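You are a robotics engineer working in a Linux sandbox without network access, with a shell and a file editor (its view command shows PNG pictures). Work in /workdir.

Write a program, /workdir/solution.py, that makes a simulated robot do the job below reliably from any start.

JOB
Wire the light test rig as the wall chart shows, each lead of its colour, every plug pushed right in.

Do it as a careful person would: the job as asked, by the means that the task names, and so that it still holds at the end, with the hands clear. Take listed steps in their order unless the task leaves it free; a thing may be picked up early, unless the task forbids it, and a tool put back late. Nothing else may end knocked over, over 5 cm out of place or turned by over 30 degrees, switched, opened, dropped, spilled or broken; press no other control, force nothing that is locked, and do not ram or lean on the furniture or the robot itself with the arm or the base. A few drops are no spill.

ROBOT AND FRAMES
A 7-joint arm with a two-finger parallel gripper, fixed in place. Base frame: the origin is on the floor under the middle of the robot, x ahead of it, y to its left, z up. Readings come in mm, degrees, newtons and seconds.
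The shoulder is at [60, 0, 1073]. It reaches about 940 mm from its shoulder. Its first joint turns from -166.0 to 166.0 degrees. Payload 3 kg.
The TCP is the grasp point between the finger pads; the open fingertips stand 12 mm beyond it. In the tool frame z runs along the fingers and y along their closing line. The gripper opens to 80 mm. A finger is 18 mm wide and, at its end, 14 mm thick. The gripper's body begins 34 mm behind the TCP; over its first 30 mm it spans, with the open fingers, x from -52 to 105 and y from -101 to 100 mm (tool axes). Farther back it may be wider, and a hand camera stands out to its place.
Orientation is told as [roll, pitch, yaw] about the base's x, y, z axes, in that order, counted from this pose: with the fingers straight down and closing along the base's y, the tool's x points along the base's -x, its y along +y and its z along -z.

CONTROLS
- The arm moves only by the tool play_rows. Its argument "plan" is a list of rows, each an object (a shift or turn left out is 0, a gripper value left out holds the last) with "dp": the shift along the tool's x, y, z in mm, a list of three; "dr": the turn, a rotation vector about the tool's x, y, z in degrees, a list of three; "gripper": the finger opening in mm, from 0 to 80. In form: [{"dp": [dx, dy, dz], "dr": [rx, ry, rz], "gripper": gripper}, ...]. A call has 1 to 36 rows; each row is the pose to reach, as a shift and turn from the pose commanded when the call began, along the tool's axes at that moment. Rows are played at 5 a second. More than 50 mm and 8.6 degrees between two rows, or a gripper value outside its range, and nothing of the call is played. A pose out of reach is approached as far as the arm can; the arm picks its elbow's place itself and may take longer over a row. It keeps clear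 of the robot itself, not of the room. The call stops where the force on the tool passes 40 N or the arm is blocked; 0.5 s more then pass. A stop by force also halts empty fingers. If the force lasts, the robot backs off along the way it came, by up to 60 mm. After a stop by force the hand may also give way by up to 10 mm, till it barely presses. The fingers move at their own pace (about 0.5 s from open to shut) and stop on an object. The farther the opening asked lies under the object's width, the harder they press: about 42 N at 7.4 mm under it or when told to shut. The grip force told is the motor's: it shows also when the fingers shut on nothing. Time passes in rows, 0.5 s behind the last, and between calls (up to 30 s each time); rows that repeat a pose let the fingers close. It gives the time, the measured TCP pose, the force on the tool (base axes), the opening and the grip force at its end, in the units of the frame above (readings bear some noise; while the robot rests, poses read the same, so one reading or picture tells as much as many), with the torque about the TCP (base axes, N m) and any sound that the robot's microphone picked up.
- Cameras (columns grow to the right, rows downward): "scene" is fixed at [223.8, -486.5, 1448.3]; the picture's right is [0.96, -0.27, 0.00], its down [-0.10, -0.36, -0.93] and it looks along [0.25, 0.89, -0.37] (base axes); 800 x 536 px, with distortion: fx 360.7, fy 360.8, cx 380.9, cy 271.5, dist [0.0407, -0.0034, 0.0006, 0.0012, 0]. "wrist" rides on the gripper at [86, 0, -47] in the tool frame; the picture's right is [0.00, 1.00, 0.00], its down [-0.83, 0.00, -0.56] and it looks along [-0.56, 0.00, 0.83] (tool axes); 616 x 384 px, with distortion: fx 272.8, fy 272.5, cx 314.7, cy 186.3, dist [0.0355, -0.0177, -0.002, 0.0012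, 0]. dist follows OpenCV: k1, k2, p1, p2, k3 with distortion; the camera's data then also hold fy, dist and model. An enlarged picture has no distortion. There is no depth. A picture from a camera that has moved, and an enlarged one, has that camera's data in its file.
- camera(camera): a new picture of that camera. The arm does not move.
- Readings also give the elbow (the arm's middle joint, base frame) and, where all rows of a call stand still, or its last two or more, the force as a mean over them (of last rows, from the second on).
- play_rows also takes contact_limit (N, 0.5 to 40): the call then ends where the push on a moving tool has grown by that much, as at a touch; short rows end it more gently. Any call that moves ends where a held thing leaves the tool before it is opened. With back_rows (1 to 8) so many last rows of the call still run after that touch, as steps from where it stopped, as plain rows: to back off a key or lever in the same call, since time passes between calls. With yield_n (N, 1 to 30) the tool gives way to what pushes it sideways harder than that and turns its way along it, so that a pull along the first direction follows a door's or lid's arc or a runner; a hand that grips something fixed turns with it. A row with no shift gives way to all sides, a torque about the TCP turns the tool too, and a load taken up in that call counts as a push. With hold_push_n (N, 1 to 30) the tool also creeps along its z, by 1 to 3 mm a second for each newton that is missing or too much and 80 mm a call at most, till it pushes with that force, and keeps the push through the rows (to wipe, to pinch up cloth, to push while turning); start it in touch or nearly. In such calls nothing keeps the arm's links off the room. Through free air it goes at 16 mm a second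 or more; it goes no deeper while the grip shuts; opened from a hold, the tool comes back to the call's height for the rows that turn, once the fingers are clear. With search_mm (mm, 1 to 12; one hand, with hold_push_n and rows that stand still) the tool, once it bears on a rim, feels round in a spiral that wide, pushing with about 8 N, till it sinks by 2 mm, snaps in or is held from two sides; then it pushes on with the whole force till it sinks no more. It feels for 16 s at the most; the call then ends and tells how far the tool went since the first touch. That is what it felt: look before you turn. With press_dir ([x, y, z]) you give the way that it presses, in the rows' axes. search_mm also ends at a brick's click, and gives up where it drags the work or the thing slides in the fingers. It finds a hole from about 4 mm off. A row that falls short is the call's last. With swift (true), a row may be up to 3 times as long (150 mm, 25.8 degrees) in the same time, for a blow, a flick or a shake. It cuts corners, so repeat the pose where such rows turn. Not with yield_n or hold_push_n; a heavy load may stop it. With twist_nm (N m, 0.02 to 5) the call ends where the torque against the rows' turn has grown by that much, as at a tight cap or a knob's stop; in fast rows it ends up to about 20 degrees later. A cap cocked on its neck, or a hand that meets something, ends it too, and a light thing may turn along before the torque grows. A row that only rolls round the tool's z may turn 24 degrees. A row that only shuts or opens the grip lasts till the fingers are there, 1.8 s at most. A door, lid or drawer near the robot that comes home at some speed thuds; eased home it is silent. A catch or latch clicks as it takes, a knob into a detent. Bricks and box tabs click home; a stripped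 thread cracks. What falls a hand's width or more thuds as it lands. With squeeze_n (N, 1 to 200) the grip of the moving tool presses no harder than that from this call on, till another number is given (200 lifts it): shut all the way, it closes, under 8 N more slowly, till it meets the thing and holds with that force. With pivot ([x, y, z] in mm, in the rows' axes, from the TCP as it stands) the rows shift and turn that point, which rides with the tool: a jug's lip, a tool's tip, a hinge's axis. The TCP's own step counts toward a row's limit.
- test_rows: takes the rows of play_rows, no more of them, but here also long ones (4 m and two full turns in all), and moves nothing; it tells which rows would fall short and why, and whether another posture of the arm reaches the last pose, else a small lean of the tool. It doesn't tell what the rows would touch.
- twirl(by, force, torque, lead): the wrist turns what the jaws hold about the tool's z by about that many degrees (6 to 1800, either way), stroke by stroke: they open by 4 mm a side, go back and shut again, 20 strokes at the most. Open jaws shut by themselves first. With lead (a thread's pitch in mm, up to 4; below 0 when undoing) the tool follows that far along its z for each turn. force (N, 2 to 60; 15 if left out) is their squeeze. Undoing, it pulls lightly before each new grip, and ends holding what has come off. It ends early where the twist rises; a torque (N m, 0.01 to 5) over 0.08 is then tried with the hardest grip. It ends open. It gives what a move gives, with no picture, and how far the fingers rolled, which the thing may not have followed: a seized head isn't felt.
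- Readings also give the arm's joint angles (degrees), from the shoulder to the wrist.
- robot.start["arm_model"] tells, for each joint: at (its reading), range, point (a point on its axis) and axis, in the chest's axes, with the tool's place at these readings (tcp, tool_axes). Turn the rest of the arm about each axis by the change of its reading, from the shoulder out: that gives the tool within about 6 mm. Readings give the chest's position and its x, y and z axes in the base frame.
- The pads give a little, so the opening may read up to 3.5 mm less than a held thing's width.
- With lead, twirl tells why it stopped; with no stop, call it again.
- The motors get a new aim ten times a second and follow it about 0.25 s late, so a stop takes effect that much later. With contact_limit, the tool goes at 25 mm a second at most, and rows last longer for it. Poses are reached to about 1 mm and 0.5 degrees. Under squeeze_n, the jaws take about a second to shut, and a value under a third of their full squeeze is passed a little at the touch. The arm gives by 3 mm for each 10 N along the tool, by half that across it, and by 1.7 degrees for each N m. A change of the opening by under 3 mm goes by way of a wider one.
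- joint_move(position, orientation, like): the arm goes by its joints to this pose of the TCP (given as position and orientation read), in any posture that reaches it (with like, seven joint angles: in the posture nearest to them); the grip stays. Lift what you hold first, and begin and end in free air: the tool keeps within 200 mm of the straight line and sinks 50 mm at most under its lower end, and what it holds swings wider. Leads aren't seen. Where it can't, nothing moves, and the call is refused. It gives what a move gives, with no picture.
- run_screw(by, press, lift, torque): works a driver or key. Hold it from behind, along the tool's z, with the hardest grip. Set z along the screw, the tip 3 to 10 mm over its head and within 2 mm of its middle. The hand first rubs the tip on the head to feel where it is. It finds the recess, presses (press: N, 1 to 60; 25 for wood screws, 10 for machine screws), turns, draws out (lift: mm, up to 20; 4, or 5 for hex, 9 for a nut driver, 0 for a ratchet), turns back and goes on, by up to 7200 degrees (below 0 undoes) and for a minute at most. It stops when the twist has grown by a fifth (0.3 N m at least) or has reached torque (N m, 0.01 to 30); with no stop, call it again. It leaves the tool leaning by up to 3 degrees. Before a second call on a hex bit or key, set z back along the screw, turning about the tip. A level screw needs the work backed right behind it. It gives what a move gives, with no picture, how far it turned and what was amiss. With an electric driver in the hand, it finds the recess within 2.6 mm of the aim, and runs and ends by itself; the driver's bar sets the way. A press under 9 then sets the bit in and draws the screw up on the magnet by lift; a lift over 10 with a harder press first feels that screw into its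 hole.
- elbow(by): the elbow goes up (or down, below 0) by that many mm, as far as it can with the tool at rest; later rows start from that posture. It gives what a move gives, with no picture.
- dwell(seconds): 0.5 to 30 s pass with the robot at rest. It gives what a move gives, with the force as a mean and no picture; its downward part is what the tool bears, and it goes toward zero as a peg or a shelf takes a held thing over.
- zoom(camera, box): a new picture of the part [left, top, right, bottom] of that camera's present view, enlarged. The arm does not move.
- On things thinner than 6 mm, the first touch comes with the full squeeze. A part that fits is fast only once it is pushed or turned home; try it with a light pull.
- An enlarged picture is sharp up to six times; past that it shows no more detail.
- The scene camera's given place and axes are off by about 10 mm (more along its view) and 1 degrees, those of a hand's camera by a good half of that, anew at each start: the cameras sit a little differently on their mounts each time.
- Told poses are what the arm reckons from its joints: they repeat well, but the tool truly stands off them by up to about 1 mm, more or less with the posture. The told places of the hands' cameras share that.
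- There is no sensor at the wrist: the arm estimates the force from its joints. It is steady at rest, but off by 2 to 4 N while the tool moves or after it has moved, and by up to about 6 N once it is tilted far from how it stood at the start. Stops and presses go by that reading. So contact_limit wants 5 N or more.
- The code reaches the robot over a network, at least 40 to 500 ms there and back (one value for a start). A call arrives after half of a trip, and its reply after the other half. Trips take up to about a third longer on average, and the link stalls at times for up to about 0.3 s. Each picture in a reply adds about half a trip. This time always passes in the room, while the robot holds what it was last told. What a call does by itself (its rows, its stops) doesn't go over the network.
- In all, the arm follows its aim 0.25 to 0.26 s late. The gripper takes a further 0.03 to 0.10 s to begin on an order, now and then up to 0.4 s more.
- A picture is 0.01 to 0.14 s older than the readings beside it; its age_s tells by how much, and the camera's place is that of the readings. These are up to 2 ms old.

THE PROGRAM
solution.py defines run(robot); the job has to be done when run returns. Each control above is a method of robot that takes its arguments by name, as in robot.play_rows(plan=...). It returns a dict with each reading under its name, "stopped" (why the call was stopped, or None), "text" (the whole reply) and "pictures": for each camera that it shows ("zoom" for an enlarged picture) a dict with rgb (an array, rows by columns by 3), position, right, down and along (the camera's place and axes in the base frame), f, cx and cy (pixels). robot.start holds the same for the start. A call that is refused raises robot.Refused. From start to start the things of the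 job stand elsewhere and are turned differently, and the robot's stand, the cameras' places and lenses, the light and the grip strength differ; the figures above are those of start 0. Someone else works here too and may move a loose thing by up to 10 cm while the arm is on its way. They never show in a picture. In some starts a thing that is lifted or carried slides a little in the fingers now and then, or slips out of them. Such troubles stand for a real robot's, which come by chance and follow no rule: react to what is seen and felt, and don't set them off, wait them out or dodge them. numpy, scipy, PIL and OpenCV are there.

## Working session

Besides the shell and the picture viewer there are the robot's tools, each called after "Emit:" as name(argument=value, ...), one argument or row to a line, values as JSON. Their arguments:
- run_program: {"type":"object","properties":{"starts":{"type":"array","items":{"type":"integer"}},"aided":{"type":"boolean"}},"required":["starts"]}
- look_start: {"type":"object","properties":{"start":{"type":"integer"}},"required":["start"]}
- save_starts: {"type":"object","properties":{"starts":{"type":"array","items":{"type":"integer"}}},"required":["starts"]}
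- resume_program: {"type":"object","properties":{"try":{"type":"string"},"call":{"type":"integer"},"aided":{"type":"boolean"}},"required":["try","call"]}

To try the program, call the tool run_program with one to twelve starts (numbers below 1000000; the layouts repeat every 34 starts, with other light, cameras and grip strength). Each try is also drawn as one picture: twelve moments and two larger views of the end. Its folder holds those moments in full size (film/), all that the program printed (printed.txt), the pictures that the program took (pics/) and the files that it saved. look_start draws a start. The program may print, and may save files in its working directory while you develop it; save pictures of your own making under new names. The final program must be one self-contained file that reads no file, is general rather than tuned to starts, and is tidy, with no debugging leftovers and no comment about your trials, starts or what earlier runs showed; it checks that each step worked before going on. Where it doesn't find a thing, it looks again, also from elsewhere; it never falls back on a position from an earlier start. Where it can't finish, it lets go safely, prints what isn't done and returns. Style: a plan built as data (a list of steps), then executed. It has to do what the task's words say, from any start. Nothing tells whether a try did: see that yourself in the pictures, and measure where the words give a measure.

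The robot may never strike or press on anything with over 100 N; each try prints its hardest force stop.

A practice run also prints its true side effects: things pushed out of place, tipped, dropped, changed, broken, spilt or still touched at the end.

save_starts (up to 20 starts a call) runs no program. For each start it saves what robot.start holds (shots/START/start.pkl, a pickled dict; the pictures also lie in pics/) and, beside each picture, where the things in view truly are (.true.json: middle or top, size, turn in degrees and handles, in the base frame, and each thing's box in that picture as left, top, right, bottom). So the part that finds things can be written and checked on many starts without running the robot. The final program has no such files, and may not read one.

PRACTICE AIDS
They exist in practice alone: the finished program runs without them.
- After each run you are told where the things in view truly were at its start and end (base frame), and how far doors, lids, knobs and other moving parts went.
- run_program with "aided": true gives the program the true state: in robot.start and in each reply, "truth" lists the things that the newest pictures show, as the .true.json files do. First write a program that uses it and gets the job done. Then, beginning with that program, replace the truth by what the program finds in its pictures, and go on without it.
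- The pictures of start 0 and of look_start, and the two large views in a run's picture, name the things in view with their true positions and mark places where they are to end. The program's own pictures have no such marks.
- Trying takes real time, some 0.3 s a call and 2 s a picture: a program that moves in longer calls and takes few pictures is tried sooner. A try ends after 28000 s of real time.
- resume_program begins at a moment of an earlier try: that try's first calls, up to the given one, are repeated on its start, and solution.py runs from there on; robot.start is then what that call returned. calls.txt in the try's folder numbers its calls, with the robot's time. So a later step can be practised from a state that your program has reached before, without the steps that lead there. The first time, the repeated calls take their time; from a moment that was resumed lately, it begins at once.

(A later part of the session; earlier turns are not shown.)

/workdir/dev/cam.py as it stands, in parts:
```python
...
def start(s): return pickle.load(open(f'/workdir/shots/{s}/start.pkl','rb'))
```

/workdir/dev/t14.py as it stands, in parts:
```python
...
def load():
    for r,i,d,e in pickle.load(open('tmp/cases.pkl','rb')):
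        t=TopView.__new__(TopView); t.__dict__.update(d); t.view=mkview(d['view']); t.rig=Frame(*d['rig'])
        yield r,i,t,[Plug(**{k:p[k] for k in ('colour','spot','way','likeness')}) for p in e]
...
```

```bash
cd /workdir && cat src/30_rig.py src/35_chart.py src/40_bench.py
```

```text
# ---------------------------------------------------------------- finding the rig

def rig_guesses(view, shoulder):
    """Rig frames that would explain a row of a red, a green and a blue lamp, best first."""
    tint, lamps = tints(cv2.GaussianBlur(view.rgb, (0, 0), 1)), []
    for i, least in enumerate((0.5, 0.25, 0.3)):
        mask = cv2.morphologyEx((tint[..., i] > least).astype(np.uint8), cv2.MORPH_OPEN, disc(2.9))
        _, _, stats, middles = cv2.connectedComponentsWithStats(mask)
        places = view.at_height(middles, USUAL_BENCH_HEIGHT + 60)
        depths = (places - view.place) @ view.axes[2]
        areas = stats[:, cv2.CC_STAT_AREA] * (depths / view.focal[0]) ** 2
        lamps.append(places[1:][((depths > 0) & (areas > 1500) & (areas < 25000))[1:]])
    guesses = []
    for red, green, blue in itertools.product(*lamps):
        misfit = abs(np.linalg.norm(blue - red) - (SOCKETS["blue IN"] - SOCKETS["red IN"])) \
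            + 2 * np.linalg.norm((red + blue) / 2 - green)
        middle = Frame((red + green + blue) / 3, heading_of(blue - red) + 90)
        rig = Frame(middle.world(-SOCKETS["green IN"], -BOX_DEPTH / 2, -60), middle.heading)
        s, n, _ = rig.local(shoulder)
        if misfit < 90 and abs(s) < 400 and -900 < n < -450:
            guesses.append((misfit + abs(s) / 10 + abs(n) / 10, rig))
    return [rig for _, rig in sorted(guesses, key=lambda guess: guess[0])]


def dark_discs(view, rig):
    """The pixels of the socket-sized dark discs on the boxes' fronts."""
    scale = 0.5
    along, up = np.meshgrid(np.arange(-420, 360, scale), np.arange(-5, 90, scale))
    points = rig.world(along, 0, up)
    shade = view.sample(points, view.rgb.max(2).astype(np.float32))
    smooth = cv2.GaussianBlur(shade, (0, 0), 1 / scale)
    around = cv2.erode(smooth, disc(7.5 / scale) - np.pad(disc(6 / scale), 3))
    contrast = (around - smooth) / (around + 10) * cv2.erode(view.sample(points, view.unhidden()), disc(8 / scale))
    pixels = []
    for peak in zip(*np.nonzero((contrast > 0.2) & (contrast == cv2.dilate(contrast, disc(6 / scale))))):
        depth = around[peak] - smooth[peak]
        dark = np.clip((around[peak] - shade) / depth - 0.3, 0, 0.4) / 0.4
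        dark *= np.hypot(along - along[peak], up - up[peak]) < 5
        if 15 < dark.sum() * scale ** 2 < 60:
            pixels.append(view.pixel(np.tensordot(dark, points, 2) / dark.sum()))
    return np.reshape(pixels, (-1, 2))


def socket_marks(view, rig, slack):
    """Name the dark discs by the sockets' spacing; they may lie `slack` off their due places."""
    pixels, built, best, marks = dark_discs(view, rig), np.array(list(SOCKETS.values())), 0, {}
    if len(pixels) < 2:
        return marks
    seen = rig.local(view.at_height(pixels, rig.origin[2] + SOCKET_Z)) @ (1, 1j, 0)
    for (i, j), (a, b) in itertools.product(itertools.permutations(range(len(seen)), 2),
                                            itertools.combinations(range(len(built)), 2)):
        stretch = (seen[j] - seen[i]) / (built[b] - built[a])
        due = seen[i] + stretch * (built - built[a])
        off = np.abs(due[:, None] - seen)
        found = (off.min(1) < 3) & (np.abs(due - built) < slack)
        score = found.sum() - np.abs(due - built).mean() / (4 * slack)
        if abs(stretch - 1) < 0.15 and score > best:
            best = score
            marks = {name: pixels[k] for name, k, hit in zip(SOCKETS, off.argmin(1), found) if hit}
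    return marks


def adjust(sightings, rig, mount, height_doubt):
    """Fit the rig's frame, its sockets' places and the camera's mount to all socket sightings."""
    names, built = list(SOCKETS), np.array(list(SOCKETS.values()))

    def unpack(x):
        return Frame(rig.origin + x[6:9], rig.heading + x[9]), built + x[10:]

    def misfit(x):
        frame, places = unpack(x)
        terms = [x[:3] / 20, x[3:6] / 2, [x[8] / height_doubt], [x[9] / 30], x[10:] / 2]
        for view, marks in sightings:
            view.correct(x[:6])
            for name, pixel in marks.items():
                point = frame.world(places[names.index(name)], 0, SOCKET_Z)
                terms.append((view.pixel(point) - pixel) / view.focal * np.linalg.norm(point - view.place))
        return np.concatenate(terms)

    fit = optimize.least_squares(misfit, np.r_[mount, np.zeros(4 + len(names))], loss="soft_l1", f_scale=0.7)
    frame, places = unpack(fit.x)
    return frame, dict(zip(names, places)), fit.x[:6], float(np.sqrt(np.mean(misfit(fit.x)[8 + len(names):] ** 2)))


# ---------------------------------------------------------------- reading the chart

@dataclass(frozen=True)
class Lead:
    colour: str
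    sockets: tuple

    def __str__(self):
        return f"{self.colour} lead from {self.sockets[0]} to {self.sockets[1]}"


def charted_leads(view, rig):
    """The leads that the chart shows: a wire drops from each socket and meets its mate at its foot."""
    along, up = np.meshgrid(np.arange(-400, 400, 0.5), np.arange(420, 110, -0.5))
    points = rig.world(along, WALL, up)
    rgb = view.sample(points).astype(np.float32)
    paper = cv2.morphologyEx(cv2.GaussianBlur(rgb, (0, 0), 1), cv2.MORPH_CLOSE, np.ones((1, 25), np.uint8))
    ratio = rgb / (paper + 1)
    ink = (ratio.min(-1) < 0.62) * cv2.erode(view.sample(points, view.unhidden()), np.ones((1, 25), np.uint8))
    upright = cv2.morphologyEx(ink, cv2.MORPH_OPEN, np.ones((20, 1), np.uint8))
    counts = (np.diff(upright.astype(int), axis=1) > 0).sum(1)
    band = np.nonzero(ndimage.binary_erosion(counts == len(SOCKETS), iterations=12))[0]
    if not len(band):
        return []
    row, wires = band[-1], []
    for (columns,), name in zip(ndimage.find_objects(ndimage.label(upright[row])[0]), SOCKETS):
        column = (columns.start + columns.stop) // 2
        tint = tints(255 * ratio[row - 10:row + 10, column].mean(0))
        drawn = ndimage.binary_closing(upright[row - 20:, column - 6:column + 7].any(1), iterations=12)
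        wires.append((COLOURS[tint.argmax()] if tint.max() > 0.15 else "black", drawn[20:].argmin(), name))
    leads = []
    while wires:
        colour, foot, name = wires.pop(0)
        mates = [wire for wire in wires if wire[0] == colour and abs(wire[1] - foot) < 20]
        if not mates:
            return []
        wires.remove(mates[0])
        leads.append(Lead(colour, (name, mates[0][2])))
    return leads


# ---------------------------------------------------------------- seeing the leads

def patch(along, across):
    """Spots that fill a rectangle of a plug's own plane, and its mirror image beyond the axis."""
    spots = np.add.outer(*(np.linspace(a, b, int((b - a) / 2.5) + 2) * k for (a, b), k in ((along, 1), (across, 1j))))
    return np.r_[spots.ravel(), spots.ravel().conj()]


# Where a plug shows its colour or black, and where it does not: weight, colour (else its own), spots.
PLUG_LOOKS = [(1.0, None, patch((-13, 13), (1, 6))), (-0.5, None, patch((-13, 13), (8.5, 10.5))),
              (-0.3, None, patch((15.5, 18), (1, 6))), (-0.3, None, patch((-21, -17), (5.5, 7.5))),
              (0.4, "black", patch((-23, -16), (0.5, 2))), (-0.3, "black", patch((16, 22), (0.5, 2))),
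              (0.2, None, patch((-29, -26), (0.5, 1)))]
REAR_LOOKS = [(0.5, None, patch((-14.5, -12), (4, 6))), (-0.4, None, patch((-20.5, -18), (5, 7))),
              (0.5, "black", patch((-23, -18), (0.5, 2))), (0.2, None, patch((-30, -27), (0.5, 1)))]


@dataclass(eq=False)
class Plug:
    """A plug's middle and the way that its tip points, as complex numbers s + n j."""
    colour: str
    spot: complex
    way: complex
    likeness: float = 0.0
    socket: str = None

    @property
    def tail(self):
        return self.spot - self.way * PLUG_LENGTH / 2

    def overlaps(self, other):
        mine, theirs = (plug.spot + plug.way * np.arange(-12, 13, 3) for plug in (self, other))
        return np.abs(mine[:, None] - theirs).min() < 9


class TopView:
    """A picture redrawn as a map of the bench with 1 mm cells, and split by the leads' colours."""

    def __init__(self, view, rig):
        self.view, self.rig, self.corner = view, rig, complex(BENCH_LEFT, BENCH_FRONT)
        self.nadir = rig.spot_of(view.place)
        spots = np.add.outer(1j * np.arange(BENCH_FRONT, 0), np.arange(BENCH_LEFT, BENCH_RIGHT))
        points = rig.at(spots, PLUG_RADIUS)
        self.seen = cv2.erode(view.sample(points, view.unhidden()), disc(3), borderValue=0).astype(np.float32)
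        rgb = view.sample(points)
        rgb[self.seen == 0] = np.median(rgb[self.seen > 0], axis=0)
        ground = cv2.resize(cv2.medianBlur(rgb[::3, ::3].copy(), 21), rgb.shape[1::-1])
        ratio = rgb / cv2.GaussianBlur(ground.astype(np.float32) + 1, (0, 0), 5)
        purity = ratio - np.maximum(np.roll(ratio, 1, -1), np.roll(ratio, 2, -1))
        matt = cv2.morphologyEx(ratio.max(-1), cv2.MORPH_OPEN, disc(2))
        paints = [*np.moveaxis((purity - 0.06) / (0.5, 0.22, 0.33), -1, 0),
                  (0.65 - matt) / 0.3 - 6 * np.maximum(purity.max(-1) - 0.06, 0)]
        self.paint = {colour: np.clip(paint, 0, 1) * self.seen for colour, paint in zip(COLOURS, paints)}

    def read(self, layer, spots):
        cells = np.asarray(spots) - self.corner
        return ndimage.map_coordinates(layer, [cells.imag.ravel(), cells.real.ravel()], order=1).reshape(cells.shape)

    def lowered(self, spots):
        """Where things at the sockets' height show on this map."""
        height = self.rig.local(self.view.place)[2]
        return self.nadir + (spots - self.nadir) * (height - PLUG_RADIUS) / (height - SOCKET_Z)

    def socket_plug(self, due):
        """A plug that is due in a socket, as its rear shows; its likeness is low if the socket is empty."""
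        spots = due.spot + np.add.outer(np.arange(-2, 2.1, 1.0), 1j * np.arange(-11, 5, 0.5)).ravel()
        scores = sum(weight * self.read(self.paint[paint or due.colour], self.lowered(spots[:, None] + 1j * shape))
                     .mean(1) for weight, paint, shape in REAR_LOOKS)
        return replace(due, spot=spots[scores.argmax()], likeness=scores.max())

    def as_shown(self, plug):
        """The plug, put where its cable begins on this map."""
        return replace(plug, spot=self.lowered(plug.tail) + plug.spot - plug.tail) if plug.socket else plug

    def likeness(self, colour, spots, ways):
        return sum(weight * self.read(self.paint[paint or colour], spots[:, None] + ways[:, None] * shape).mean(1)
                   for weight, paint, shape in PLUG_LOOKS)

    def fit(self, colour, spot):
        """The plug near a spot that is most like what the map shows."""
        way = 1.0
        for shift, turns in ((4, np.arange(0, 360, 15)), (1.5, np.arange(-12, 13, 4)), (0.5, np.arange(-3, 4, 1))):
            steps = shift * np.arange(-2, 3)
            a, b, turn = (grid.ravel() for grid in np.meshgrid(steps, steps[1:-1], turns))
            ways = way * np.exp(1j * np.radians(turn))
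            spots = spot + ways * (a + 1j * b)
            scores = self.likeness(colour, spots, ways)
            spot, way = spots[scores.argmax()], ways[scores.argmax()]
        body = spot + way * patch((-11, 11), (0.5, 5.5))
        solid = np.mean(np.max([self.read(paint, body) for paint in self.paint.values()], 0) > 0.35)
        return Plug(colour, spot, way, scores.max() - 2 * (1 - solid))

    def plugs(self, colour, reach):
        """The loose plugs of a colour within `reach` to either side of the camera."""
        depth = cv2.distanceTransform((self.paint[colour] > 0.4).astype(np.uint8), cv2.DIST_L2, 5)
        depth[:, np.abs(np.arange(BENCH_LEFT, BENCH_RIGHT) - self.nadir.real) > reach] = 0
        found = []
        while depth.max() > 4:
            row, column = np.unravel_index(depth.argmax(), depth.shape)
            found.append(self.fit(colour, self.corner + complex(column, row)))
            middle = found[-1].spot - self.corner
            for x, y in ((column, row), (middle.real, middle.imag)):
                cv2.circle(depth, (int(x), int(y)), 9, 0, -1)
        return found

    def cable(self, colour):
        """Masks of the thin lines of a colour, and of what may hide such lines."""
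        drawn = (self.paint[colour] > 0.45).astype(np.uint8)
        hidden = np.max([self.seen == 0, cv2.morphologyEx(drawn, cv2.MORPH_OPEN, disc(5))]
                        + [self.paint[other] > 0.3 for other in COLOURS if other != colour], 0)
        hidden = cv2.dilate(hidden.astype(np.uint8), disc(2)) > 0
        return (drawn > 0) & ~hidden, hidden

    def follow(self, plug, length):
        """Step by step, the likeliest courses of a plug's cable, with their last ways and their costs."""
        drawn, hidden = self.cable(plug.colour)
        off = np.minimum((ndimage.distance_transform_edt(~drawn) / 3) ** 2, np.where(hidden, 0.4, 1.2)) - 0.6
        turns = np.radians([-160, -45, -32, -22, -15, -9, -4, 0, 4, 9, 15, 22, 32, 45, 160, 180])
        courses, ways = np.array([[self.as_shown(plug).tail]]), np.array([-plug.way])
        bends = costs = np.zeros(1)
        for _ in range(int(length / CABLE_STEP)):
            ways = ways[:, None] * np.exp(1j * turns)
            spots = courses[:, -1:] + ways * CABLE_STEP
            costs = (costs[:, None] + 0.9 + self.read(off, spots) + self.read(off, spots + ways * CABLE_STEP) / 2
                     + np.minimum(2 * turns ** 2 + 4 * (turns - bends[:, None]) ** 2, 4)).ravel()
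            spots, ways, order = spots.ravel(), ways.ravel(), costs.argsort()
            cells = np.round(spots / 2.5) + 1000 * np.round(np.angle(ways) / 0.2)
            kept = order[np.sort(np.unique(cells[order], return_index=True)[1])[:600]]
            courses, bends = np.c_[courses[kept // len(turns)], spots[kept]], turns[kept % len(turns)]
            ways, costs = ways[kept], costs[kept]
            yield courses, ways, costs

    def links(self, plugs):
        """For each two plugs, how unlike one cable the best course between them is, and that course."""
        best = {}
        for plug in plugs:
            due = CABLE_LENGTHS[plug.colour]
            for courses, ways, costs in self.follow(plug, due + 80):
                misfit = max(abs(CABLE_STEP * (courses.shape[1] - 1) - due) - 35, 0) / 8
                for other in plugs:
                    arrival = costs + misfit + np.abs(courses[:, -1] - self.as_shown(other).tail) / 3 \
                        + 2 * np.abs(ways - other.way)
                    best[frozenset((plug, other))] = min(
                        best.get(frozenset((plug, other)), (np.inf, None)), (arrival.min(), courses[arrival.argmin()]),
                        key=lambda link: link[0])
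        return best

    def covered(self, colour, courses):
        """The area of a colour's cable that lies along some courses."""
        along = np.zeros(self.seen.shape, np.uint8)
        for cells in (course - self.corner for course in courses):
            cv2.polylines(along, [np.c_[cells.real, cells.imag].round().astype(np.int32)], False, 1, 9)
        return np.sum(self.cable(colour)[0] * along, dtype=int)


class Twins:
    """Keeps track of which ends belong together where two leads share a colour.

    A guess has a cost, four ends (two of one lead, then two of the other) and for each end a leeway,
    which tells how readily it may have moved since.
    """
    STILL, DRAGGED = 12.0, 50.0

    def __init__(self):
        self.guesses, self.stirred = [(0.0, (None,) * 4, (self.STILL,) * 4)], True

    def note(self, plug, moved):
        """Take in that the hand puts a plug somewhere else, which may drag its mate along."""
        for k, (cost, ends, leeways) in enumerate(self.guesses):
            for i in (i for i, end in enumerate(ends) if end is plug):
                self.guesses[k] = (cost, ends[:i] + (moved,) + ends[i + 1:],
                                   leeways[:i ^ 1] + (self.DRAGGED,) + leeways[(i ^ 1) + 1:])
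                self.stirred = True

    @staticmethod
    def drift(old, new, leeway):
        if old is None or new is None:
            return 0.0
        if new.socket:
            return 50.0 * (new.socket != old.socket)
        return min(abs(new.spot - old.spot) + 25 * abs(new.way - old.way), 150) / leeway

    @staticmethod
    def side_by_side(a, b):
        across = (b.spot - a.spot) / a.way
        return not (a.socket or b.socket) and abs(a.way - b.way) < 0.3 and abs(abs(across.imag) + 1j * across.real - 52) < 12

    def looks(self, pairing, links, top):
        """How badly a pairing fits the picture."""
        whole = [pair for pair in pairing if None not in pair]
        shown = sum(top.covered(next(iter(pair)).colour, [links[pair][1] for pair in whole]) for pair in whole[:1])
        return sum(min(links[pair][0], 20) - 8 * self.side_by_side(*pair) for pair in whole) - shown / 50

    def pairs(self, ends, top):
        """Sort the ends now seen into two leads."""
        steps = [(sum(map(self.drift, before, order, leeways)), cost, before, order)
                 for order in itertools.permutations((ends + [None] * 4)[:4]) for cost, before, leeways in self.guesses]
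        links = top.links(ends) if self.stirred or min(step[0] for step in steps) > 3 else None
        best = {}
        for drift, cost, before, order in sorted(steps, key=lambda step: step[0] + step[1]):
            pairing = frozenset((frozenset(order[:2]), frozenset(order[2:])))
            if pairing not in best:
                best[pairing] = (cost + drift + (self.looks(pairing, links, top) if links else 0),
                                 tuple(new or old for new, old in zip(order, before)), (self.STILL,) * 4)
        self.guesses, self.stirred = sorted(best.values(), key=lambda guess: guess[0]), False
        likeliest = self.guesses[0][1]
        return [[end for end in pair if end in ends] for pair in (likeliest[:2], likeliest[2:])]


class Survey:
    """The plugs in the sockets and on the bench, and the room between the leads, from top views."""

    def __init__(self, tops, seats):
        self.tops, self.read = tops, tops[0].read
        found = [self.top_over(due.spot).socket_plug(due) for due in seats]
        self.inserted = [plug for plug in found if plug.likeness > 0.6]
        sighted = [(plug.likeness - abs(plug.spot - top.nadir) / 2000, plug)
                   for top in tops for colour in COLOURS for plug in top.plugs(colour, 175)
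                   if not any(plug.overlaps(top.as_shown(other)) for other in self.inserted)]
        self.loose = []
        for _, plug in sorted(sighted, key=lambda sighting: -sighting[0]):
            if plug.likeness > 0.8 and not any(plug.overlaps(other) for other in self.loose):
                self.loose.append(plug)
        columns = np.arange(BENCH_LEFT, BENCH_RIGHT)
        nearest = np.argmin([np.abs(columns - top.nadir.real) + 1000 * (1 - top.seen) for top in tops], 0)
        self.cover = {colour: np.choose(nearest, [top.paint[colour] > least for top in tops]).astype(np.float32)
                      for colour, least in zip(COLOURS, (0.4, 0.4, 0.4, 0.75))}
        self.clutter = np.max(list(self.cover.values()), 0)
        for plug in self.loose:
            ends = [plug.spot + plug.way * along - tops[0].corner for along in (-8, 8)]
            cv2.line(self.clutter, *((round(end.real), round(end.imag)) for end in ends), 4.0, 11)
        self.room = cv2.distanceTransform((self.clutter == 0).astype(np.uint8), cv2.DIST_L2, 5)

    def top_over(self, spot):
        return min(self.tops, key=lambda top: abs(top.nadir - spot))

    def foreign(self, plug, spots):
        """How much of other things than the plug itself lies at some spots."""
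        own = (spots - plug.spot) / plug.way
        on_plug = (np.abs(own.imag) < np.interp(own.real, (-30, -18, 17, 17.1), (6, 10, 10, 4), left=0)) \
            & (own.real < PLUG_LENGTH / 2 + 2)
        across = sum(self.read(self.cover[colour], spots[on_plug]).sum()
                     for colour in COLOURS if colour not in (plug.colour, "black"))
        return across + self.read(self.clutter, spots[~on_plug]).sum()
```

```bash
cd /workdir && cat dev/kin.py dev/lib.py dev/brief.sh dev/sv.py dev/fin.py; ls runs | tail -20
```

```text
import numpy as np
from scipy.spatial.transform import Rotation as Rot
from scipy.optimize import least_squares
class Kin:
    def __init__(s,st):
        m=st['arm_model']; s.q0=np.array(m['at']); s.rng=np.array(m['range']); s.pt=np.array(m['point'])+np.array(st['chest position']); s.ax=np.array(m['axis'])
        s.tcp=np.array(m['tcp'])+np.array(st['chest position']); s.R=np.array(m['tool_axes']).T
    def fk(s,q):
        R=np.eye(3); t=np.zeros(3); P=[]; A=[]
        Q=Rot.from_rotvec(s.ax*np.radians(q-s.q0)[:,None]).as_matrix()
        for i in range(7):
            P.append(R@s.pt[i]+t); A.append(R@s.ax[i])
            t=t+R@(s.pt[i]-Q[i]@s.pt[i]); R=R@Q[i]
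        return R@s.tcp+t,R@s.R,np.array(P),np.array(A)
    def ik(s,p,R,q,q3=0):
        def res(q):
            a,B,_,_=s.fk(q); return np.r_[a-p,Rot.from_matrix(B@R.T).as_rotvec()*300,(q[2]-q3)*.3]
        r=least_squares(res,q); return r.x,np.abs(r.fun).max()
import glob, pickle, json, sys, os
import numpy as np
np.set_printoptions(suppress=True,linewidth=200,precision=2)
for _f in sorted(glob.glob('/workdir/src/*.py')): exec(compile(open(_f).read(),_f,'exec'))
def mkview(d):
    v=View.__new__(View); v.__dict__.update(d); return v
def data(run):
    D=pickle.load(open(glob.glob(f'/workdir/runs/{run}/**/data.pkl',recursive=True)[0],'rb')); return D
def save(name,im): cv2.imwrite('/workdir/tmp/'+name+'.png',np.ascontiguousarray(im[...,::-1]))
def grid(ims,cols):
    ims=list(ims)
    while len(ims)%cols: ims.append(np.zeros_like(ims[0]))
    return np.vstack([np.hstack(ims[i:i+cols]) for i in range(0,len(ims),cols)])
def rec(run):
    R=pickle.load(open(f'/workdir/runs/{run}/rec.pkl','rb'))
    for x in R['views']:
        d=dict(x['view']); d['rgb']=cv2.imdecode(d['rgb'],1); x['v']=mkview(d); x['frame']=x['rig'] and Frame(*x['rig'])
    return R
def ortho(x,s0=-430,s1=400,n0=-340,n1=40,z=7,k=1.0,label=None):
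    S,N=np.meshgrid(np.arange(s0,s1,1/k),np.arange(n1,n0,-1/k))
    im=x['v'].sample(x['frame'].world(S,N,z)).copy()
    if label is not None: cv2.putText(im,str(label),(4,im.shape[0]-6),0,.6,(255,255,0),1)
    return im
def mosaic(R,i,s0=-430,s1=400,n0=-340,n1=40,k=1.0):
    xs=R['views'][i-2:i+1]; ims=[ortho(x,s0,s1,n0,n1,k=k) for x in xs]
    near=np.argmin([abs(np.arange(s0,s1,1/k)-x['frame'].local(x['v'].place)[0]) for x in xs],0)
    im=np.choose(near[None,:,None],ims).astype(np.uint8).copy(); cv2.putText(im,f"v{i}",(4,im.shape[0]-6),0,.6,(255,255,0),1); return im
def surveys(R):
    I=[i for i,x in enumerate(R['views']) if x['stack'][-1:]==['look_over_bench']]; return I[2::3]
#!/bin/bash
# brief view of a run's log
grep -E "SURVEY|MOVE|TROUBLE|HELD|hold_push|heard|Traceback|Error|RIG|NOTE" runs/$1/log.txt | grep -v TEXT | sed -E "s/np\.float64//g; s/stopped in row [0-9]+: //; s/; the commanded pose[^{]*//; s/\{'hold_push_n[^}]*\}//; s/the tool went since the first touch/went/; s/q\[[^]]*\]//; s/it sank and bears again, or is held from two sides/sank/" | cut -c1-${2:-260}
exec(open('/workdir/dev/lib.py').read())
# sv.py run cols k s0 s1 [indices...]
R=rec(sys.argv[1]); cols=int(sys.argv[2]); k=float(sys.argv[3]); s0,s1=map(int,sys.argv[4:6])
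I=[int(a) for a in sys.argv[6:]] or surveys(R)[1:]
save('a',grid([mosaic(R,i,s0,s1,k=k) if i in surveys(R) else ortho(R['views'][i],s0,s1,k=k,label=i) for i in I],cols))
exec(open('/workdir/dev/lib.py').read())
# fin.py cols k run[:index]...   last (or given) survey mosaics
ims=[]
for a in sys.argv[3:]:
    run,*i=a.split(':'); R=rec(run); S=surveys(R); im=mosaic(R,S[int(i[0])] if i else S[-1],n0=-335,n1=30,k=float(sys.argv[2]))
    cv2.putText(im,run,(70,im.shape[0]-6),0,.5,(255,255,0),1); ims.append(im)
save('a',grid(ims,int(sys.argv[1])))
007_start26
007_start33
007_start6
007_start7
008_start1
008_start4
009_start0
009_start1
009_start4
009_start7
010_start0
010_start1
010_start12
010_start14
010_start15
010_start2
010_start26
010_start33
010_start6
010_start7
```

```bash
cd /workdir && grep -v TEXT runs/010_start15/log.txt | sed -E "s/np\.float64//g" | cut -c1-200 | awk 'NR<=140' | tail -110
```

```text
   #40 t83 insert/carry play8  at -255.5,-83.2,115.2 w12.8 f[-1. -0. -1.] q[111  42 -30 102  16  30  32]  
   #41 t85 insert play8  at -255.2,-40.8,49.6 w12.7 f[-1.  0. -0.] q[103  54 -25  90  18  29  30]  
   HELD v15 [((0, 90), [-0.1, 5.6, -9.2])]
   #43 t88 insert play13 {'contact_limit': 6} at -255.6,-26.5,49.8 w12.7 f[-2.  2. -1.] q[102  55 -24  87  18  30  30] stopped in row 8: the force on the tool changed by as much as was asked; the comm
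   #44 t100 insert play10 {'hold_push_n': 20, 'search_mm': 5} at -256.4,-19.9,49.5 w12.7 f[-2. -8.  0.] q[100  57 -24  82  16  36  31] stopped in row 10: it sank and bears again, or is held from two s
   #45 t102 insert/let_go play4  at -256.4,-19.9,49.5 w23.6 f[-2. -1. -0.] q[100  57 -24  82  16  36  31]  
   #46 t104 insert/let_go/rise play6  at -256.4,-49.2,164.3 w23.6 f[-1. -0.  0.] q[105  40 -27  93  12  40  32]  
   #47 t107 look_over_bench play8  at -259.5,-116.4,290.4 w80.0 f[-2. -2.  1.] q[ 92  40 -18  66  23  95  29]  
   #49 t110 look_over_bench play8  at -18.8,-117.6,289.1 w80.0 f[-2. -1. -1.] q[ 87  18 -28 101  14  86  11]  
   #51 t113 look_over_bench play8  at 219.8,-116.2,289.2 w80.0 f[-1.  0.  1.] q[ 75  14 -38 107   6  84 -10]  
SURVEY v18 k(-251,-217)@135:1.30 k(-178,-184)@158:1.30 k(-130,-203)@159:1.33 r(-76,-140)@-157:1.25 r(-29,-118)@-151:1.22 g(92,-222)@-153:1.41 g(138,-198)@-149:1.44 b(241,-246)@144:1.35 b(283,-276)@147
MOVE supply OUT PLUG cost 0.00 swing -135 k(-251,-217)@135 f1 (-6,0) a0 k0 g6
   #53 t120 look_closer play22  at -293.8,-260.2,168.5 w70.0 f[-2. -0.  1.] q[100  21  -3 115 -10  45 -75]  
  v19 MOVE supply OUT PLUG cost 0.00 swing -135 k(-251,-218)@135 f1 (-6,0) a0 k0 g6
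   #55 t123 pick play10  at -246.1,-213.6,38.6 w26.4 f[-3. -1.  1.] q[  81   36    6  114   23   33 -114]  
   #56 t126 pick play10 {'contact_limit': 7} at -246.9,-214.4,15.0 w26.4 f[-1. -1. -0.] q[  81   40    7  113   23   31 -114]  
   #57 t128 pick play4  at -246.9,-214.3,15.0 w12.8 f[-1. -1. -1.] q[  81   40    7  113   23   31 -114]  
   #58 t130 pick play7  at -246.4,-214.0,46.4 w12.8 f[-2. -0. -1.] q[  80   35    7  115   23   33 -113]  
   #59 t136 insert/carry play25  at -340.2,-83.9,114.9 w12.8 f[-2. -1. -1.] q[119  54 -38  84  27  40  32]  
   #60 t138 insert play8  at -340.0,-40.5,49.7 w12.8 f[-2.  0. -1.] q[110  66 -34  70  28  40  33]  
   HELD v20 [((0, 90), [-0.1, 3.9, -8.3])]
   #62 t141 insert play13 {'contact_limit': 6} at -339.9,-28.4,49.5 w12.7 f[-0. -3. -1.] q[108  68 -33  66  27  42  33] stopped in row 7: the force on the tool changed by as much as was asked; the com
   #63 t145 insert play10 {'hold_push_n': 20, 'search_mm': 5} at -339.9,-18.6,50.4 w12.7 f[  1. -10.   1.] q[105  70 -32  60  26  47  33] stopped in row 10: it sank and bears again, or is held from tw
   #64 t147 insert/let_go play4  at -339.9,-18.6,50.4 w23.6 f[-1. -0. -1.] q[105  70 -33  60  26  47  33]  
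   #65 t149 insert/let_go/rise play6  at -340.3,-48.2,164.2 w23.6 f[-1. -1. -1.] q[113  54 -37  74  25  51  32]  
   #66 t151 look_over_bench play8  at -259.5,-116.7,290.1 w80.0 f[-1. -1.  0.] q[ 99  42 -29  66  29  97  27]  
   #68 t154 look_over_bench play8  at -19.4,-116.5,288.6 w80.0 f[-0. -1.  0.] q[ 97  21 -39 100  18  87   8]  
   #70 t157 look_over_bench play8  at 219.8,-115.6,289.4 w80.0 f[-2. -1. -0.] q[ 85  17 -49 107   9  84 -13]  
SURVEY v23 k(-178,-184)@157:1.42 k(-130,-204)@159:1.34 r(-76,-140)@-156:1.26 r(-29,-118)@-153:1.22 g(92,-222)@-152:1.43 g(138,-198)@-149:1.43 b(241,-246)@144:1.35 b(283,-276)@148:1.39 | IN supUT:1.0,2
MOVE red IN SHIFT cost 1.81 swing 156 r(-76,-140)@-156 f-1 (7,0) a0 k0 g4.5
   #72 t162 look_closer play11  at -100.2,-86.6,166.9 w70.0 f[-2. -1. -1.] q[100  31 -32 105  18  58 -10]  
  v24 MOVE red IN SHIFT cost 1.81 swing 156 r(-76,-141)@-156 f-1 (7,0) a0 k0 g4.5
   #74 t165 pick play9  at -72.8,-147.7,36.6 w23.1 f[-2. -1. -0.] q[ 98  34 -24 124  30  28 -19]  
   #75 t168 pick play10 {'contact_limit': 7} at -73.0,-147.7,13.3 w23.1 f[-1.  1. -1.] q[ 97  37 -22 124  32  25 -20]  
   #76 t170 pick play4  at -73.1,-147.6,13.6 w12.8 f[-2.  1.  1.] q[ 97  37 -22 124  32  25 -19]  
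   #77 t172 pick play7  at -73.0,-147.5,44.7 w12.8 f[-1. -1. -0.] q[ 98  33 -24 125  29  28 -18]  
   #78 t178 lay_down/carry play22  at -23.4,-172.7,114.2 w12.8 f[-3. -0.  0.] q[  84   15  -15  137    8   29 -117]  
   #79 t180 lay_down play6  at -23.1,-173.7,32.6 w12.8 f[-1. -1.  0.] q[  80   27  -11  135   14   19 -123]  
   #80 t182 lay_down play9 {'contact_limit': 7} at -23.1,-172.8,13.4 w12.8 f[-1. -0.  0.] q[  79   30   -9  133   15   17 -123]  
   #81 t184 lay_down/let_go play4  at -23.1,-172.9,13.4 w23.8 f[-1. -0.  1.] q[  79   30   -9  133   15   17 -124]  
   #82 t187 lay_down/let_go/rise play7  at -22.7,-173.9,164.8 w23.8 f[-2. -1.  0.] q[  84    8  -16  137    4   36 -115]  
   #83 t192 look_over_bench play22  at -259.2,-115.6,289.9 w80.0 f[-1. -0.  1.] q[ 94  41 -21  65  25  96  29]  
   #85 t195 look_over_bench play8  at -19.4,-116.6,288.9 w80.0 f[-1. -1. -0.] q[ 90  18 -30 100  14  86  10]  
   #87 t198 look_over_bench play8  at 219.9,-115.9,289.0 w80.0 f[-1. -0. -1.] q[ 77  15 -40 107   6  84 -11]  
SURVEY v27 k(-179,-184)@159:1.31 k(-130,-204)@159:1.32 r(-29,-174)@-58:1.29 r(-26,-118)@-100:1.24 g(92,-222)@-152:1.43 g(138,-198)@-149:1.43 b(241,-246)@144:1.35 b(283,-276)@147:1.38 | IN supUT:1.1,1 
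MOVE splitter C PLUG cost 0.00 swing 58 r(-29,-174)@-58 f1 (-6,0) a0 k0 g6
   #89 t202 look_closer play11  at 22.1,-143.2,167.4 w70.0 f[-2. -1.  0.] q[ 96  13 -36 131  23  43  56]  
  v28 MOVE splitter C PLUG cost 0.00 swing 58 r(-29,-174)@-58 f1 (-6,0) a0 k0 g6
   #91 t205 pick play10  at -33.4,-176.9,38.7 w26.5 f[-3.  1.  0.] q[108  31 -33 135   1  18  91]  
   #92 t208 pick play10 {'contact_limit': 7} at -33.7,-176.5,15.1 w26.5 f[-2.  0.  2.] q[105  35 -30 134   2  16  91]  
   #93 t210 pick play4  at -34.0,-176.7,14.6 w12.9 f[-2. -1.  1.] q[105  35 -30 134   2  15  90]  
   #94 t212 pick play7  at -33.5,-177.3,46.7 w12.9 f[-2.  0. -2.] q[108  30 -34 136   0  19  91]  
   #95 t216 insert/carry play15  at -0.2,-83.2,115.3 w12.9 f[-1.  1.  0.] q[ 75  22 -12 131  -3  12  22]  
   #96 t218 insert play8  at 0.2,-40.6,49.5 w12.9 f[-1. -0.  0.] q[ 70  36  -9 121  -2   9  20]  
   HELD v29 [((0, 90), [-0.2, 4.6, -8.1])]
   #98 t221 insert play13 {'contact_limit': 6} at 0.3,-25.3,49.9 w12.9 f[-2.  1.  1.] q[ 70  37  -8 118   1  10  17] stopped in row 8: the force on the tool changed by as much as was asked; the comman
   #99 t231 insert play10 {'hold_push_n': 20, 'search_mm': 5} at -0.2,-18.5,50.6 w12.9 f[-0. -8.  0.] q[ 71  38  -9 115   0  15  18] stopped in row 10: it sank and bears again, or is held from two sid
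   #100 t233 insert/let_go play4  at -0.2,-18.5,50.6 w23.9 f[-2. -0. -0.] q[ 71  38  -9 115   0  15  18]  
   #101 t235 insert/let_go/rise play6  at -0.6,-47.6,164.9 w23.9 f[-2. -0. -1.] q[ 72  20 -11 123  -2  24  20]  
   #102 t238 look_over_bench play9  at 221.3,-116.8,288.6 w79.9 f[-2. -1.  1.] q[ 54  12 -15 108   1  83  -6]  
   #104 t241 look_over_bench play9  at -20.4,-116.9,290.5 w79.9 f[-3. -1. -1.] q[ 69  16  -7 100   8  85  15]  
   #106 t244 look_over_bench play8  at -259.8,-116.7,289.7 w79.9 f[-2. -1. -0.] q[79 39  2 66 12 93 35]  
SURVEY v32 k(-179,-185)@157:1.41 k(-131,-204)@158:1.35 r(-27,-99)@8:1.24 g(92,-222)@-152:0.91 g(137,-198)@-149:1.44 b(241,-246)@144:1.35 b(283,-277)@148:1.39 | IN supUT:1.1,2 dimIN:1.0,2 spl C:1.0,2 |
MOVE red IN PLUG cost 1.34 swing -8 r(-27,-99)@8 f1 (-6,0) a0 k0 g3
   #108 t248 look_closer play9  at -34.9,-38.4,167.0 w69.8 f[-2. -1. -1.] q[ 68  30  -5 100   5  58   8]  
  v33 MOVE red IN PLUG cost 0.94 swing -8 r(-28,-100)@8 f1 (-6,0) a0 k0 g3
   #110 t251 pick play10  at -26.9,-106.5,39.3 w19.9 f[-1. -0. -1.] q[ 74  32  -8 131  -4   2  18]  
   #111 t254 pick play11 {'contact_limit': 7} at -26.9,-105.7,14.5 w19.9 f[-3.  2.  0.] q[ 73  36  -7 130  -4  -1  18]  
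   #112 t256 pick play4  at -26.9,-105.7,14.5 w13.0 f[-2.  2. -0.] q[ 73  36  -7 130  -4  -1  18]  
   #113 t258 pick play7  at -27.0,-106.5,46.3 w12.9 f[-2.  1. -1.] q[ 73  31  -8 132  -4   2  18]  
   #114 t262 insert/carry play14  at 92.4,-83.5,114.5 w12.9 f[-2. -0.  0.] q[ 62  20  -8 136   1  10   9]  
   #115 t264 insert play8  at 91.0,-40.2,49.9 w12.9 f[-3.  0.  0.] q[ 58  34  -5 125   3   6   7]  
   HELD v34 [((0, 90), [-0.5, 4.2, -8.5])]
   #117 t267 insert play13 {'contact_limit': 6} at 92.0,-27.9,49.7 w12.9 f[-2.  0.  0.] q[ 59  35  -5 122   2   7   7] stopped in row 7: the force on the tool changed by as much as was asked; the comm
   #118 t271 insert play10 {'hold_push_n': 20, 'search_mm': 5} at 92.0,-18.3,49.8 w12.9 f[-2. -9.  2.] q[ 58  36  -5 120   2  10   7] stopped in row 10: it sank and bears again, or is held from two si
   #119 t273 insert/let_go play4  at 92.0,-18.3,49.8 w23.9 f[-2. -2. -0.] q[ 58  36  -5 120   2  10   7]  
   #120 t275 insert/let_go/rise play6  at 91.5,-47.9,164.9 w23.9 f[-2. -1.  1.] q[ 60  17  -7 128   0  20   9]  
   #121 t277 look_over_bench play8  at 221.0,-116.7,289.3 w79.9 f[-2. -2. -0.] q[ 50  12 -10 107   0  83  -6]  
   #123 t281 look_over_bench play9  at -19.6,-116.6,290.2 w79.9 f[-2. -2.  0.] q[ 64  16  -2 101   7  84  16]  
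   #125 t284 look_over_bench play9  at -259.6,-116.5,291.2 w79.9 f[-3. -0. -0.] q[76 39  7 66  9 93 36]  
SURVEY v37 k(-178,-184)@157:1.41 k(-130,-204)@158:1.34 g(92,-222)@-153:1.41 g(138,-198)@-149:1.45 b(241,-246)@144:1.35 b(283,-276)@148:1.39 | IN supUT:1.0,2 dimIN:1.0,2 spl C:1.0,2 redIN:1.0,2 | TW 62
MOVE splitter IN PLUG cost 0.08 swing -157 k(-178,-184)@157 f1 (-6,0) a0 k0 g6
   #127 t291 look_closer play25  at -201.3,-239.1,166.6 w69.8 f[-2.  1.  1.] q[ 65  14  24 130 -23  37 -95]  
  v38 MOVE splitter IN PLUG cost 0.00 swing -158 k(-179,-185)@158 f1 (-6,0) a0 k0 g6
   #129 t294 pick play10  at -176.6,-179.5,38.8 w26.3 f[-2. -1. -1.] q[  55   39   24  113   -4   41 -124]  
   #130 t297 pick play11 {'contact_limit': 7} at -176.6,-179.8,14.7 w26.3 f[-1.  0. -0.] q[  57   42   23  112   -4   38 -124]  
   #131 t299 pick play4  at -176.6,-179.9,14.7 w12.8 f[-2.  1.  1.] q[  57   42   23  112   -4   38 -125]  
   #132 t301 pick play7  at -176.4,-179.5,46.8 w12.8 f[-2. -0. -1.] q[  56   38   24  113   -3   41 -124]  
   #133 t308 insert/carry play28  at -132.3,-83.9,115.5 w12.8 f[-3. -1. -0.] q[103  31 -28 119  13  19  24]  
   #134 t310 insert play8  at -132.3,-41.2,48.9 w12.8 f[-2.  1.  0.] q[ 94  44 -20 108  17  17  19]  
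   HELD v39 [((1, 90), [-0.7, 5.3, -8.5])]
   #136 t314 insert play13 {'contact_limit': 6} at -132.0,-24.8,48.9 w12.8 f[-1.  1. -1.] q[ 92  45 -20 105  16  19  20] stopped in row 8: the force on the tool changed by as much as was asked; the co
   #137 t324 insert play10 {'hold_push_n': 20, 'search_mm': 5} at -131.5,-18.7,49.6 w12.8 f[-1. -8. -1.] q[ 90  46 -19 103  15  21  18] stopped in row 10: it sank and bears again, or is held from two 
   #138 t326 insert/let_go play4  at -131.6,-18.6,49.6 w23.8 f[-1. -1. -0.] q[ 90  46 -19 103  15  21  18]  
   #139 t328 insert/let_go/rise play6  at -131.8,-48.5,164.6 w23.8 f[-2. -0. -1.] q[ 97  29 -25 112   9  29  22]  
   #140 t331 look_over_bench play8  at -259.0,-115.9,290.4 w80.0 f[-2. -1. -0.] q[ 91  40 -16  65  22  96  30]  
   #142 t334 look_over_bench play8  at -19.6,-116.8,288.9 w80.0 f[-1. -1. -0.] q[ 84  18 -24 100  13  86  11]  
   #144 t337 look_over_bench play8  at 220.1,-117.2,289.4 w80.0 f[-1. -1.  0.] q[ 73  14 -35 107   5  84 -10]  
SURVEY v42 k(-173,-231)@113:1.36 g(92,-222)@-152:1.40 g(138,-198)@-148:1.44 b(241,-247)@144:1.35 b(283,-276)@147:1.37 | IN supUT:1.1,1 dimIN:1.0,2 splIN:1.0,2 spl C:1.0,2 redIN:1.0,2 | TW 96 111 
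MOVE dimmer OUT PLUG cost 0.00 swing -113 k(-173,-231)@113 f1 (-6,0) a0 k0 g6
   #146 t343 look_closer play19  at -228.5,-253.0,166.1 w70.0 f[-2. -1.  0.] q[ 97  16  -5 123  -9  45 -58]  
  v43 MOVE dimmer OUT PLUG cost 0.00 swing -115 k(-172,-233)@115 f1 (-6,0) a0 k0 g6
   #148 t346 pick play10  at -167.6,-231.7,39.1 w26.4 f[-2.  0. -1.] q[  77   28    7  130   35   22 -110]  
   #149 t349 pick play11 {'contact_limit': 7} at -166.8,-230.1,14.5 w26.4 f[-1. -0.  0.] q[  76   32    8  128   36   20 -111]  
   #150 t351 pick play4  at -166.8,-230.1,14.5 w13.0 f[-1. -0.  0.] q[  76   32    8  128   36   20 -111]  
   #151 t353 pick play7  at -166.6,-231.4,46.3 w13.0 f[-1. -1. -1.] q[  78   27    6  130   35   22 -110]  
   #152 t359 insert/carry play22  at -204.2,-82.6,114.7 w13.0 f[-1. -1. -0.] q[117  41 -38 109  29  28  19]  
   #153 t361 insert play8  at -202.6,-41.1,49.4 w13.0 f[-2. -1. -1.] q[108  52 -32  98  32  26  17]  
   HELD v44 [((1, 90), [-0.4, 5.9, -8.0])]
   #155 t364 insert play13 {'contact_limit': 6} at -203.9,-26.2,49.7 w12.9 f[-2.  2.  0.] q[106  54 -31  95  31  27  18] stopped in row 8: the force on the tool changed by as much as was asked; the co
```

```bash
cd /workdir && python - <<'E'
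import pickle,glob,numpy as np
np.set_printoptions(suppress=True,linewidth=200,precision=1)
f=sorted(glob.glob('shots/*/start.pkl'))
print(len(f))
st=pickle.load(open(f[0],'rb'))
m=st['arm_model']
for k in m: print(k,np.array(m[k]))
E
ls shots | head -50 | tr '\n' ' '; ls shots/0 shots/0/pics
```

```text
34
at [ 44.4 -16.5  54.  127.7  15.   63.   90.3]
range [[-164.  164.]
 [ -99.   99.]
 [-164.  164.]
 [   6.  174.]
 [-164.  164.]
 [ -33.  179.]
 [-209.  119.]]
point [[ 60.    0.    0. ]
 [ 60.    0.    0. ]
 [ -4.2 -62.9 303. ]
 [-17.7  17.3 316.7]
 [-41.3 395.4 213.2]
 [-41.3 395.4 213.2]
 [-41.8 483.4 106.2]]
axis [[ 0.   0.   1. ]
 [-0.7  0.7  0. ]
 [-0.2 -0.2  1. ]
 [-1.  -0.1 -0.2]
 [-0.   0.9 -0.5]
 [-1.  -0.   0. ]
 [ 0.  -0.  -1. ]]
slides [False False False False False False False]
tcp [-41.8 483.4   6.2]
tool_axes [[-1. -0.  0.]
 [-0.  1. -0.]
 [ 0. -0. -1.]]
0 1 10 11 12 13 14 15 16 17 18 19 2 20 21 22 23 24 25 26 27 28 29 3 30 31 32 33 4 5 6 7 8 9 shots/0:
pics
start.pkl

shots/0/pics:
000_scene.json
000_scene.png
000_scene.true.json
000_wrist.json
000_wrist.png
000_wrist.true.json
```

```bash
cd /workdir && grep -v TEXT runs/010_start15/log.txt | sed -E "s/np\.float64//g" | cut -c1-170 | awk 'NR>146 && NR<=185'; grep RIG runs/010_start*/log.txt | cut -c1-150
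```

```text
SURVEY v47 g(91,-222)@-153:1.41 g(138,-198)@-149:1.45 b(241,-246)@144:1.33 b(283,-276)@147:1.37 | IN supUT:1.0,2 dimIN:1.0,2 dimUT:1.0,2 splIN:1.0,2 spl C:1.0,2 redIN:1.0
MOVE green IN PLUG cost 0.00 swing -207 g(91,-222)@-153 f1 (-6,0) a0 k0 g6
   #165 t393 look_closer play23  at 142.5,-238.7,195.9 w69.8 f[-2. -1.  0.] q[ 100  -24  -55  158  -47   33 -120]  
   #166 t396 look_closer play9  at 117.4,-275.7,167.6 w69.8 f[-2.  1.  0.] q[ 110  -31  -68  163  -51   32 -165]  
  v48 MOVE green IN PLUG cost 0.00 swing -206 g(92,-222)@-154 f1 (-6,0) a0 k0 g6
   #168 t399 pick play10  at 90.4,-217.3,38.6 w25.9 f[-2.  1. -1.] q[ 164  -60 -111  133  -69   68 -148]  
   #169 t402 pick play10 {'contact_limit': 7} at 89.4,-216.7,14.9 w25.9 f[-3. -0.  1.] q[ 164  -66 -112  132  -75   71 -146]  
   #170 t404 pick play4  at 89.4,-216.7,14.9 w12.8 f[-3. -0.  1.] q[ 164  -66 -112  132  -75   71 -146]  
   #171 t406 pick play7  at 88.9,-217.0,46.3 w12.8 f[-2. -1. -1.] q[ 161  -64 -108  133  -71   73 -147]  
   #172 t412 insert/carry play27  at 154.3,-140.5,115.9 w12.7 f[-2. -2. -1.] q[ 152  -35 -116  141  -57   21   -5]  
   #173 t415 insert/carry play8  at 186.8,-84.5,113.8 w12.8 f[-2.  1. -1.] q[ 158  -41 -119  130  -74   31   48]  
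   #174 t417 insert play8  at 187.0,-40.6,49.5 w12.8 f[-2. -1.  0.] q[ 159  -65 -117  118  -92   45   52]  
   HELD v49 [((0, 90), [0.4, 5.3, -8.1])]
   #176 t420 insert play13 {'contact_limit': 6} at 187.1,-25.7,49.8 w12.8 f[-2.  3. -0.] q[ 161  -66 -117  115  -91   46   50] stopped in row 8: the force on the tool cha
   #177 t432 insert play10 {'hold_push_n': 20, 'search_mm': 5} at 187.2,-18.7,49.2 w12.9 f[-1. -9. -0.] q[ 162  -67 -116  113  -89   48   48] stopped in row 10: it sank a
   #178 t433 insert/let_go play4  at 187.2,-18.7,49.2 w23.9 f[-1. -2.  1.] q[ 162  -67 -116  113  -89   48   48]  
   #179 t436 insert/let_go/rise play6  at 186.6,-48.9,164.7 w23.9 f[-2. -2. -0.] q[ 150  -57 -102  123  -77   53   45]  
   #180 t438 look_over_bench play8  at 220.9,-115.3,290.3 w79.9 f[-2. -2. -1.] q[153 -50 -93 104 -42 100  27]  
   #181 t440 look_over_bench elbo0 {'by': 200} at 220.4,-116.1,289.9 w79.9 f[-4. -1.  1.] q[ 163  -24 -116  106  -19   87   10]  
   #183 t442 look_over_bench play9  at 107.9,-115.0,290.4 w79.9 f[-3. -1. -0.] q[164 -55 -90 104 -42  99  40]  
TROUBLE in look_over_bench the hand did not get where it was sent
   #184 t444 look_over_bench play4  at 185.3,-116.4,290.0 w79.9 f[-2. -2. -1.] q[156 -55 -90 104 -44 101  33]  
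   #185 t445 look_over_bench elbo0 {'by': 200} at 184.7,-116.3,289.6 w79.9 f[-3. -1.  1.] q[ 162  -29 -108  106  -23   88   17]  
   #187 t448 look_over_bench play8  at 107.1,-115.9,290.3 w79.9 f[-2. -0.  0.] q[163 -50 -93 104 -38  96  38]  
TROUBLE in look_over_bench the hand did not get where it was sent
   #188 t450 look_over_bench play6  at 255.4,-115.6,289.5 w79.9 f[-2. -1. -1.] q[151 -50 -93 103 -43 100  23]  
   #189 t451 look_over_bench elbo0 {'by': 200} at 254.5,-116.1,289.5 w79.9 f[-1. -1. -0.] q[ 162  -24 -118  105  -20   88    6]  
   #191 t454 look_over_bench play8  at 107.9,-114.6,290.7 w79.9 f[-1. -2. -0.] q[164 -54 -91 104 -41  98  40]  
TROUBLE in look_over_bench the hand did not get where it was sent
   #192 t456 look_over_bench play5  at 220.1,-116.4,289.5 w79.9 f[-1. -1. -0.] q[153 -55 -90 104 -45 102  29]  
   #193 t457 look_over_bench elbo0 {'by': 200} at 219.0,-116.1,289.8 w79.9 f[-1. -0.  1.] q[ 162  -25 -113  106  -21   88   11]  
   #195 t459 look_over_bench play8  at 106.5,-115.8,290.3 w79.9 f[-1. -1.  0.] q[164 -52 -92 104 -40  98  38]  
TROUBLE in look_over_bench the hand did not get where it was sent
   #196 t461 look_over_bench play4  at 186.1,-117.3,288.8 w79.9 f[-1. -2.  0.] q[155 -52 -91 105 -41  99  31]  
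   #197 t462 look_over_bench elbo0 {'by': 200} at 185.9,-116.9,288.8 w79.9 f[-4. -2. -1.] q[ 163  -26 -111  107  -20   87   15]  
   #199 t465 look_over_bench play9  at 106.0,-116.5,290.0 w79.9 f[-3. -2. -0.] q[164 -52 -92 104 -39  98  39]  
TROUBLE in look_over_bench the hand did not get where it was sent
   #200 t467 look_over_bench play6  at 255.6,-116.4,290.1 w79.9 f[-2. -1. -0.] q[150 -53 -91 103 -45 102  25]  
   #201 t468 look_over_bench elbo0 {'by': 200} at 255.3,-116.4,289.9 w79.9 f[-2. -1.  0.] q[ 163  -23 -119  105  -20   87    6]  
runs/010_start0/log.txt:RIG Frame(origin=array([459.48077522, 500.46402666, 740.19313785]), heading=np.float64(44.97931353702237)) [ 4.94 -0.54 -6.08 
runs/010_start1/log.txt:RIG Frame(origin=array([778.96607005,  80.27549246, 739.99375145]), heading=np.float64(0.17182148944705586)) [ 2.98 -1.57 -2.7
runs/010_start12/log.txt:RIG Frame(origin=array([460.52076937, 501.34238644, 740.3913283 ]), heading=np.float64(44.9728755239412)) [-0.99  0.77 -3.68 
runs/010_start14/log.txt:RIG Frame(origin=array([530.28336762, 502.03712368, 740.3948009 ]), heading=np.float64(45.00423444416128)) [ 0.65  0.19 -4.82
runs/010_start15/log.txt:RIG Frame(origin=array([389.44670775, 572.42655985, 740.59108148]), heading=np.float64(45.02118801119039)) [ 5.12  2.22  4.89
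runs/010_start2/log.txt:RIG Frame(origin=array([460.04771299, 500.73847004, 740.2944623 ]), heading=np.float64(44.98421884629063)) [ 1.22  4.09  6.54 
runs/010_start26/log.txt:RIG Frame(origin=array([565.94252391, 537.34835147, 740.3939517 ]), heading=np.float64(45.038023049910336)) [ 2.09 -1.72 -9.5
runs/010_start33/log.txt:RIG Frame(origin=array([779.8233853 ,  80.03360963, 741.0956865 ]), heading=np.float64(0.00664472823741582)) [-4.63 -1.33 -2.
runs/010_start6/log.txt:RIG Frame(origin=array([779.00418351,  79.05568002, 740.29609492]), heading=np.float64(-0.01640043589279573)) [ 2.85  2.82 -4.
runs/010_start7/log.txt:RIG Frame(origin=array([530.49793559, 573.03370685, 741.59103082]), heading=np.float64(45.03419137421195)) [-1.63 -1.56 14.   
```

```bash
cd /workdir && cp -r src tmp/src_010 && sed -n '164,170p' runs/010_start15/calls.txt | cut -c1-150; cat > solution.py <<'E'
import numpy as np
from scipy.spatial.transform import Rotation
def run(robot):
    r=robot.start
    def show(t,r): print(t,round(r['clock'],1),np.round(r['position'],1),np.round(r['orientation'],1),np.round(r['joint angles']),r['stopped'] if 'stopped' in r else '')
    show('start',r)
    for k in range(2):
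        q=r['joint angles']; p=np.array(r['position']); az=np.degrees(np.arctan2(p[1],p[0]-60))
        ax=Rotation.from_euler('xyz',r['orientation'],degrees=True).as_matrix()@np.diag([-1.,1,-1])
        ahead=np.degrees(np.arctan2(ax[1,1],ax[0,1]))-90
        wound=az-q[4]*np.cos(np.radians(q[5]))-q[6]; h=wound+(ahead-wound+180)%360-180
        like=[az,0,0,q[3],0,q[5],az-h]; print(np.round(like))
        try:
            r=robot.joint_move(position=list(r['position']),orientation=list(r['orientation']),like=[float(x) for x in like]); show('jm',r); print(r['text'][:600])
        except robot.Refused as e: print('refused',e)
E
```

```text
164 386.2 s camera
165 393.1 s play_rows
166 395.8 s play_rows
167 396.2 s camera
168 399.2 s play_rows
169 402.1 s play_rows
170 404.0 s play_rows
```

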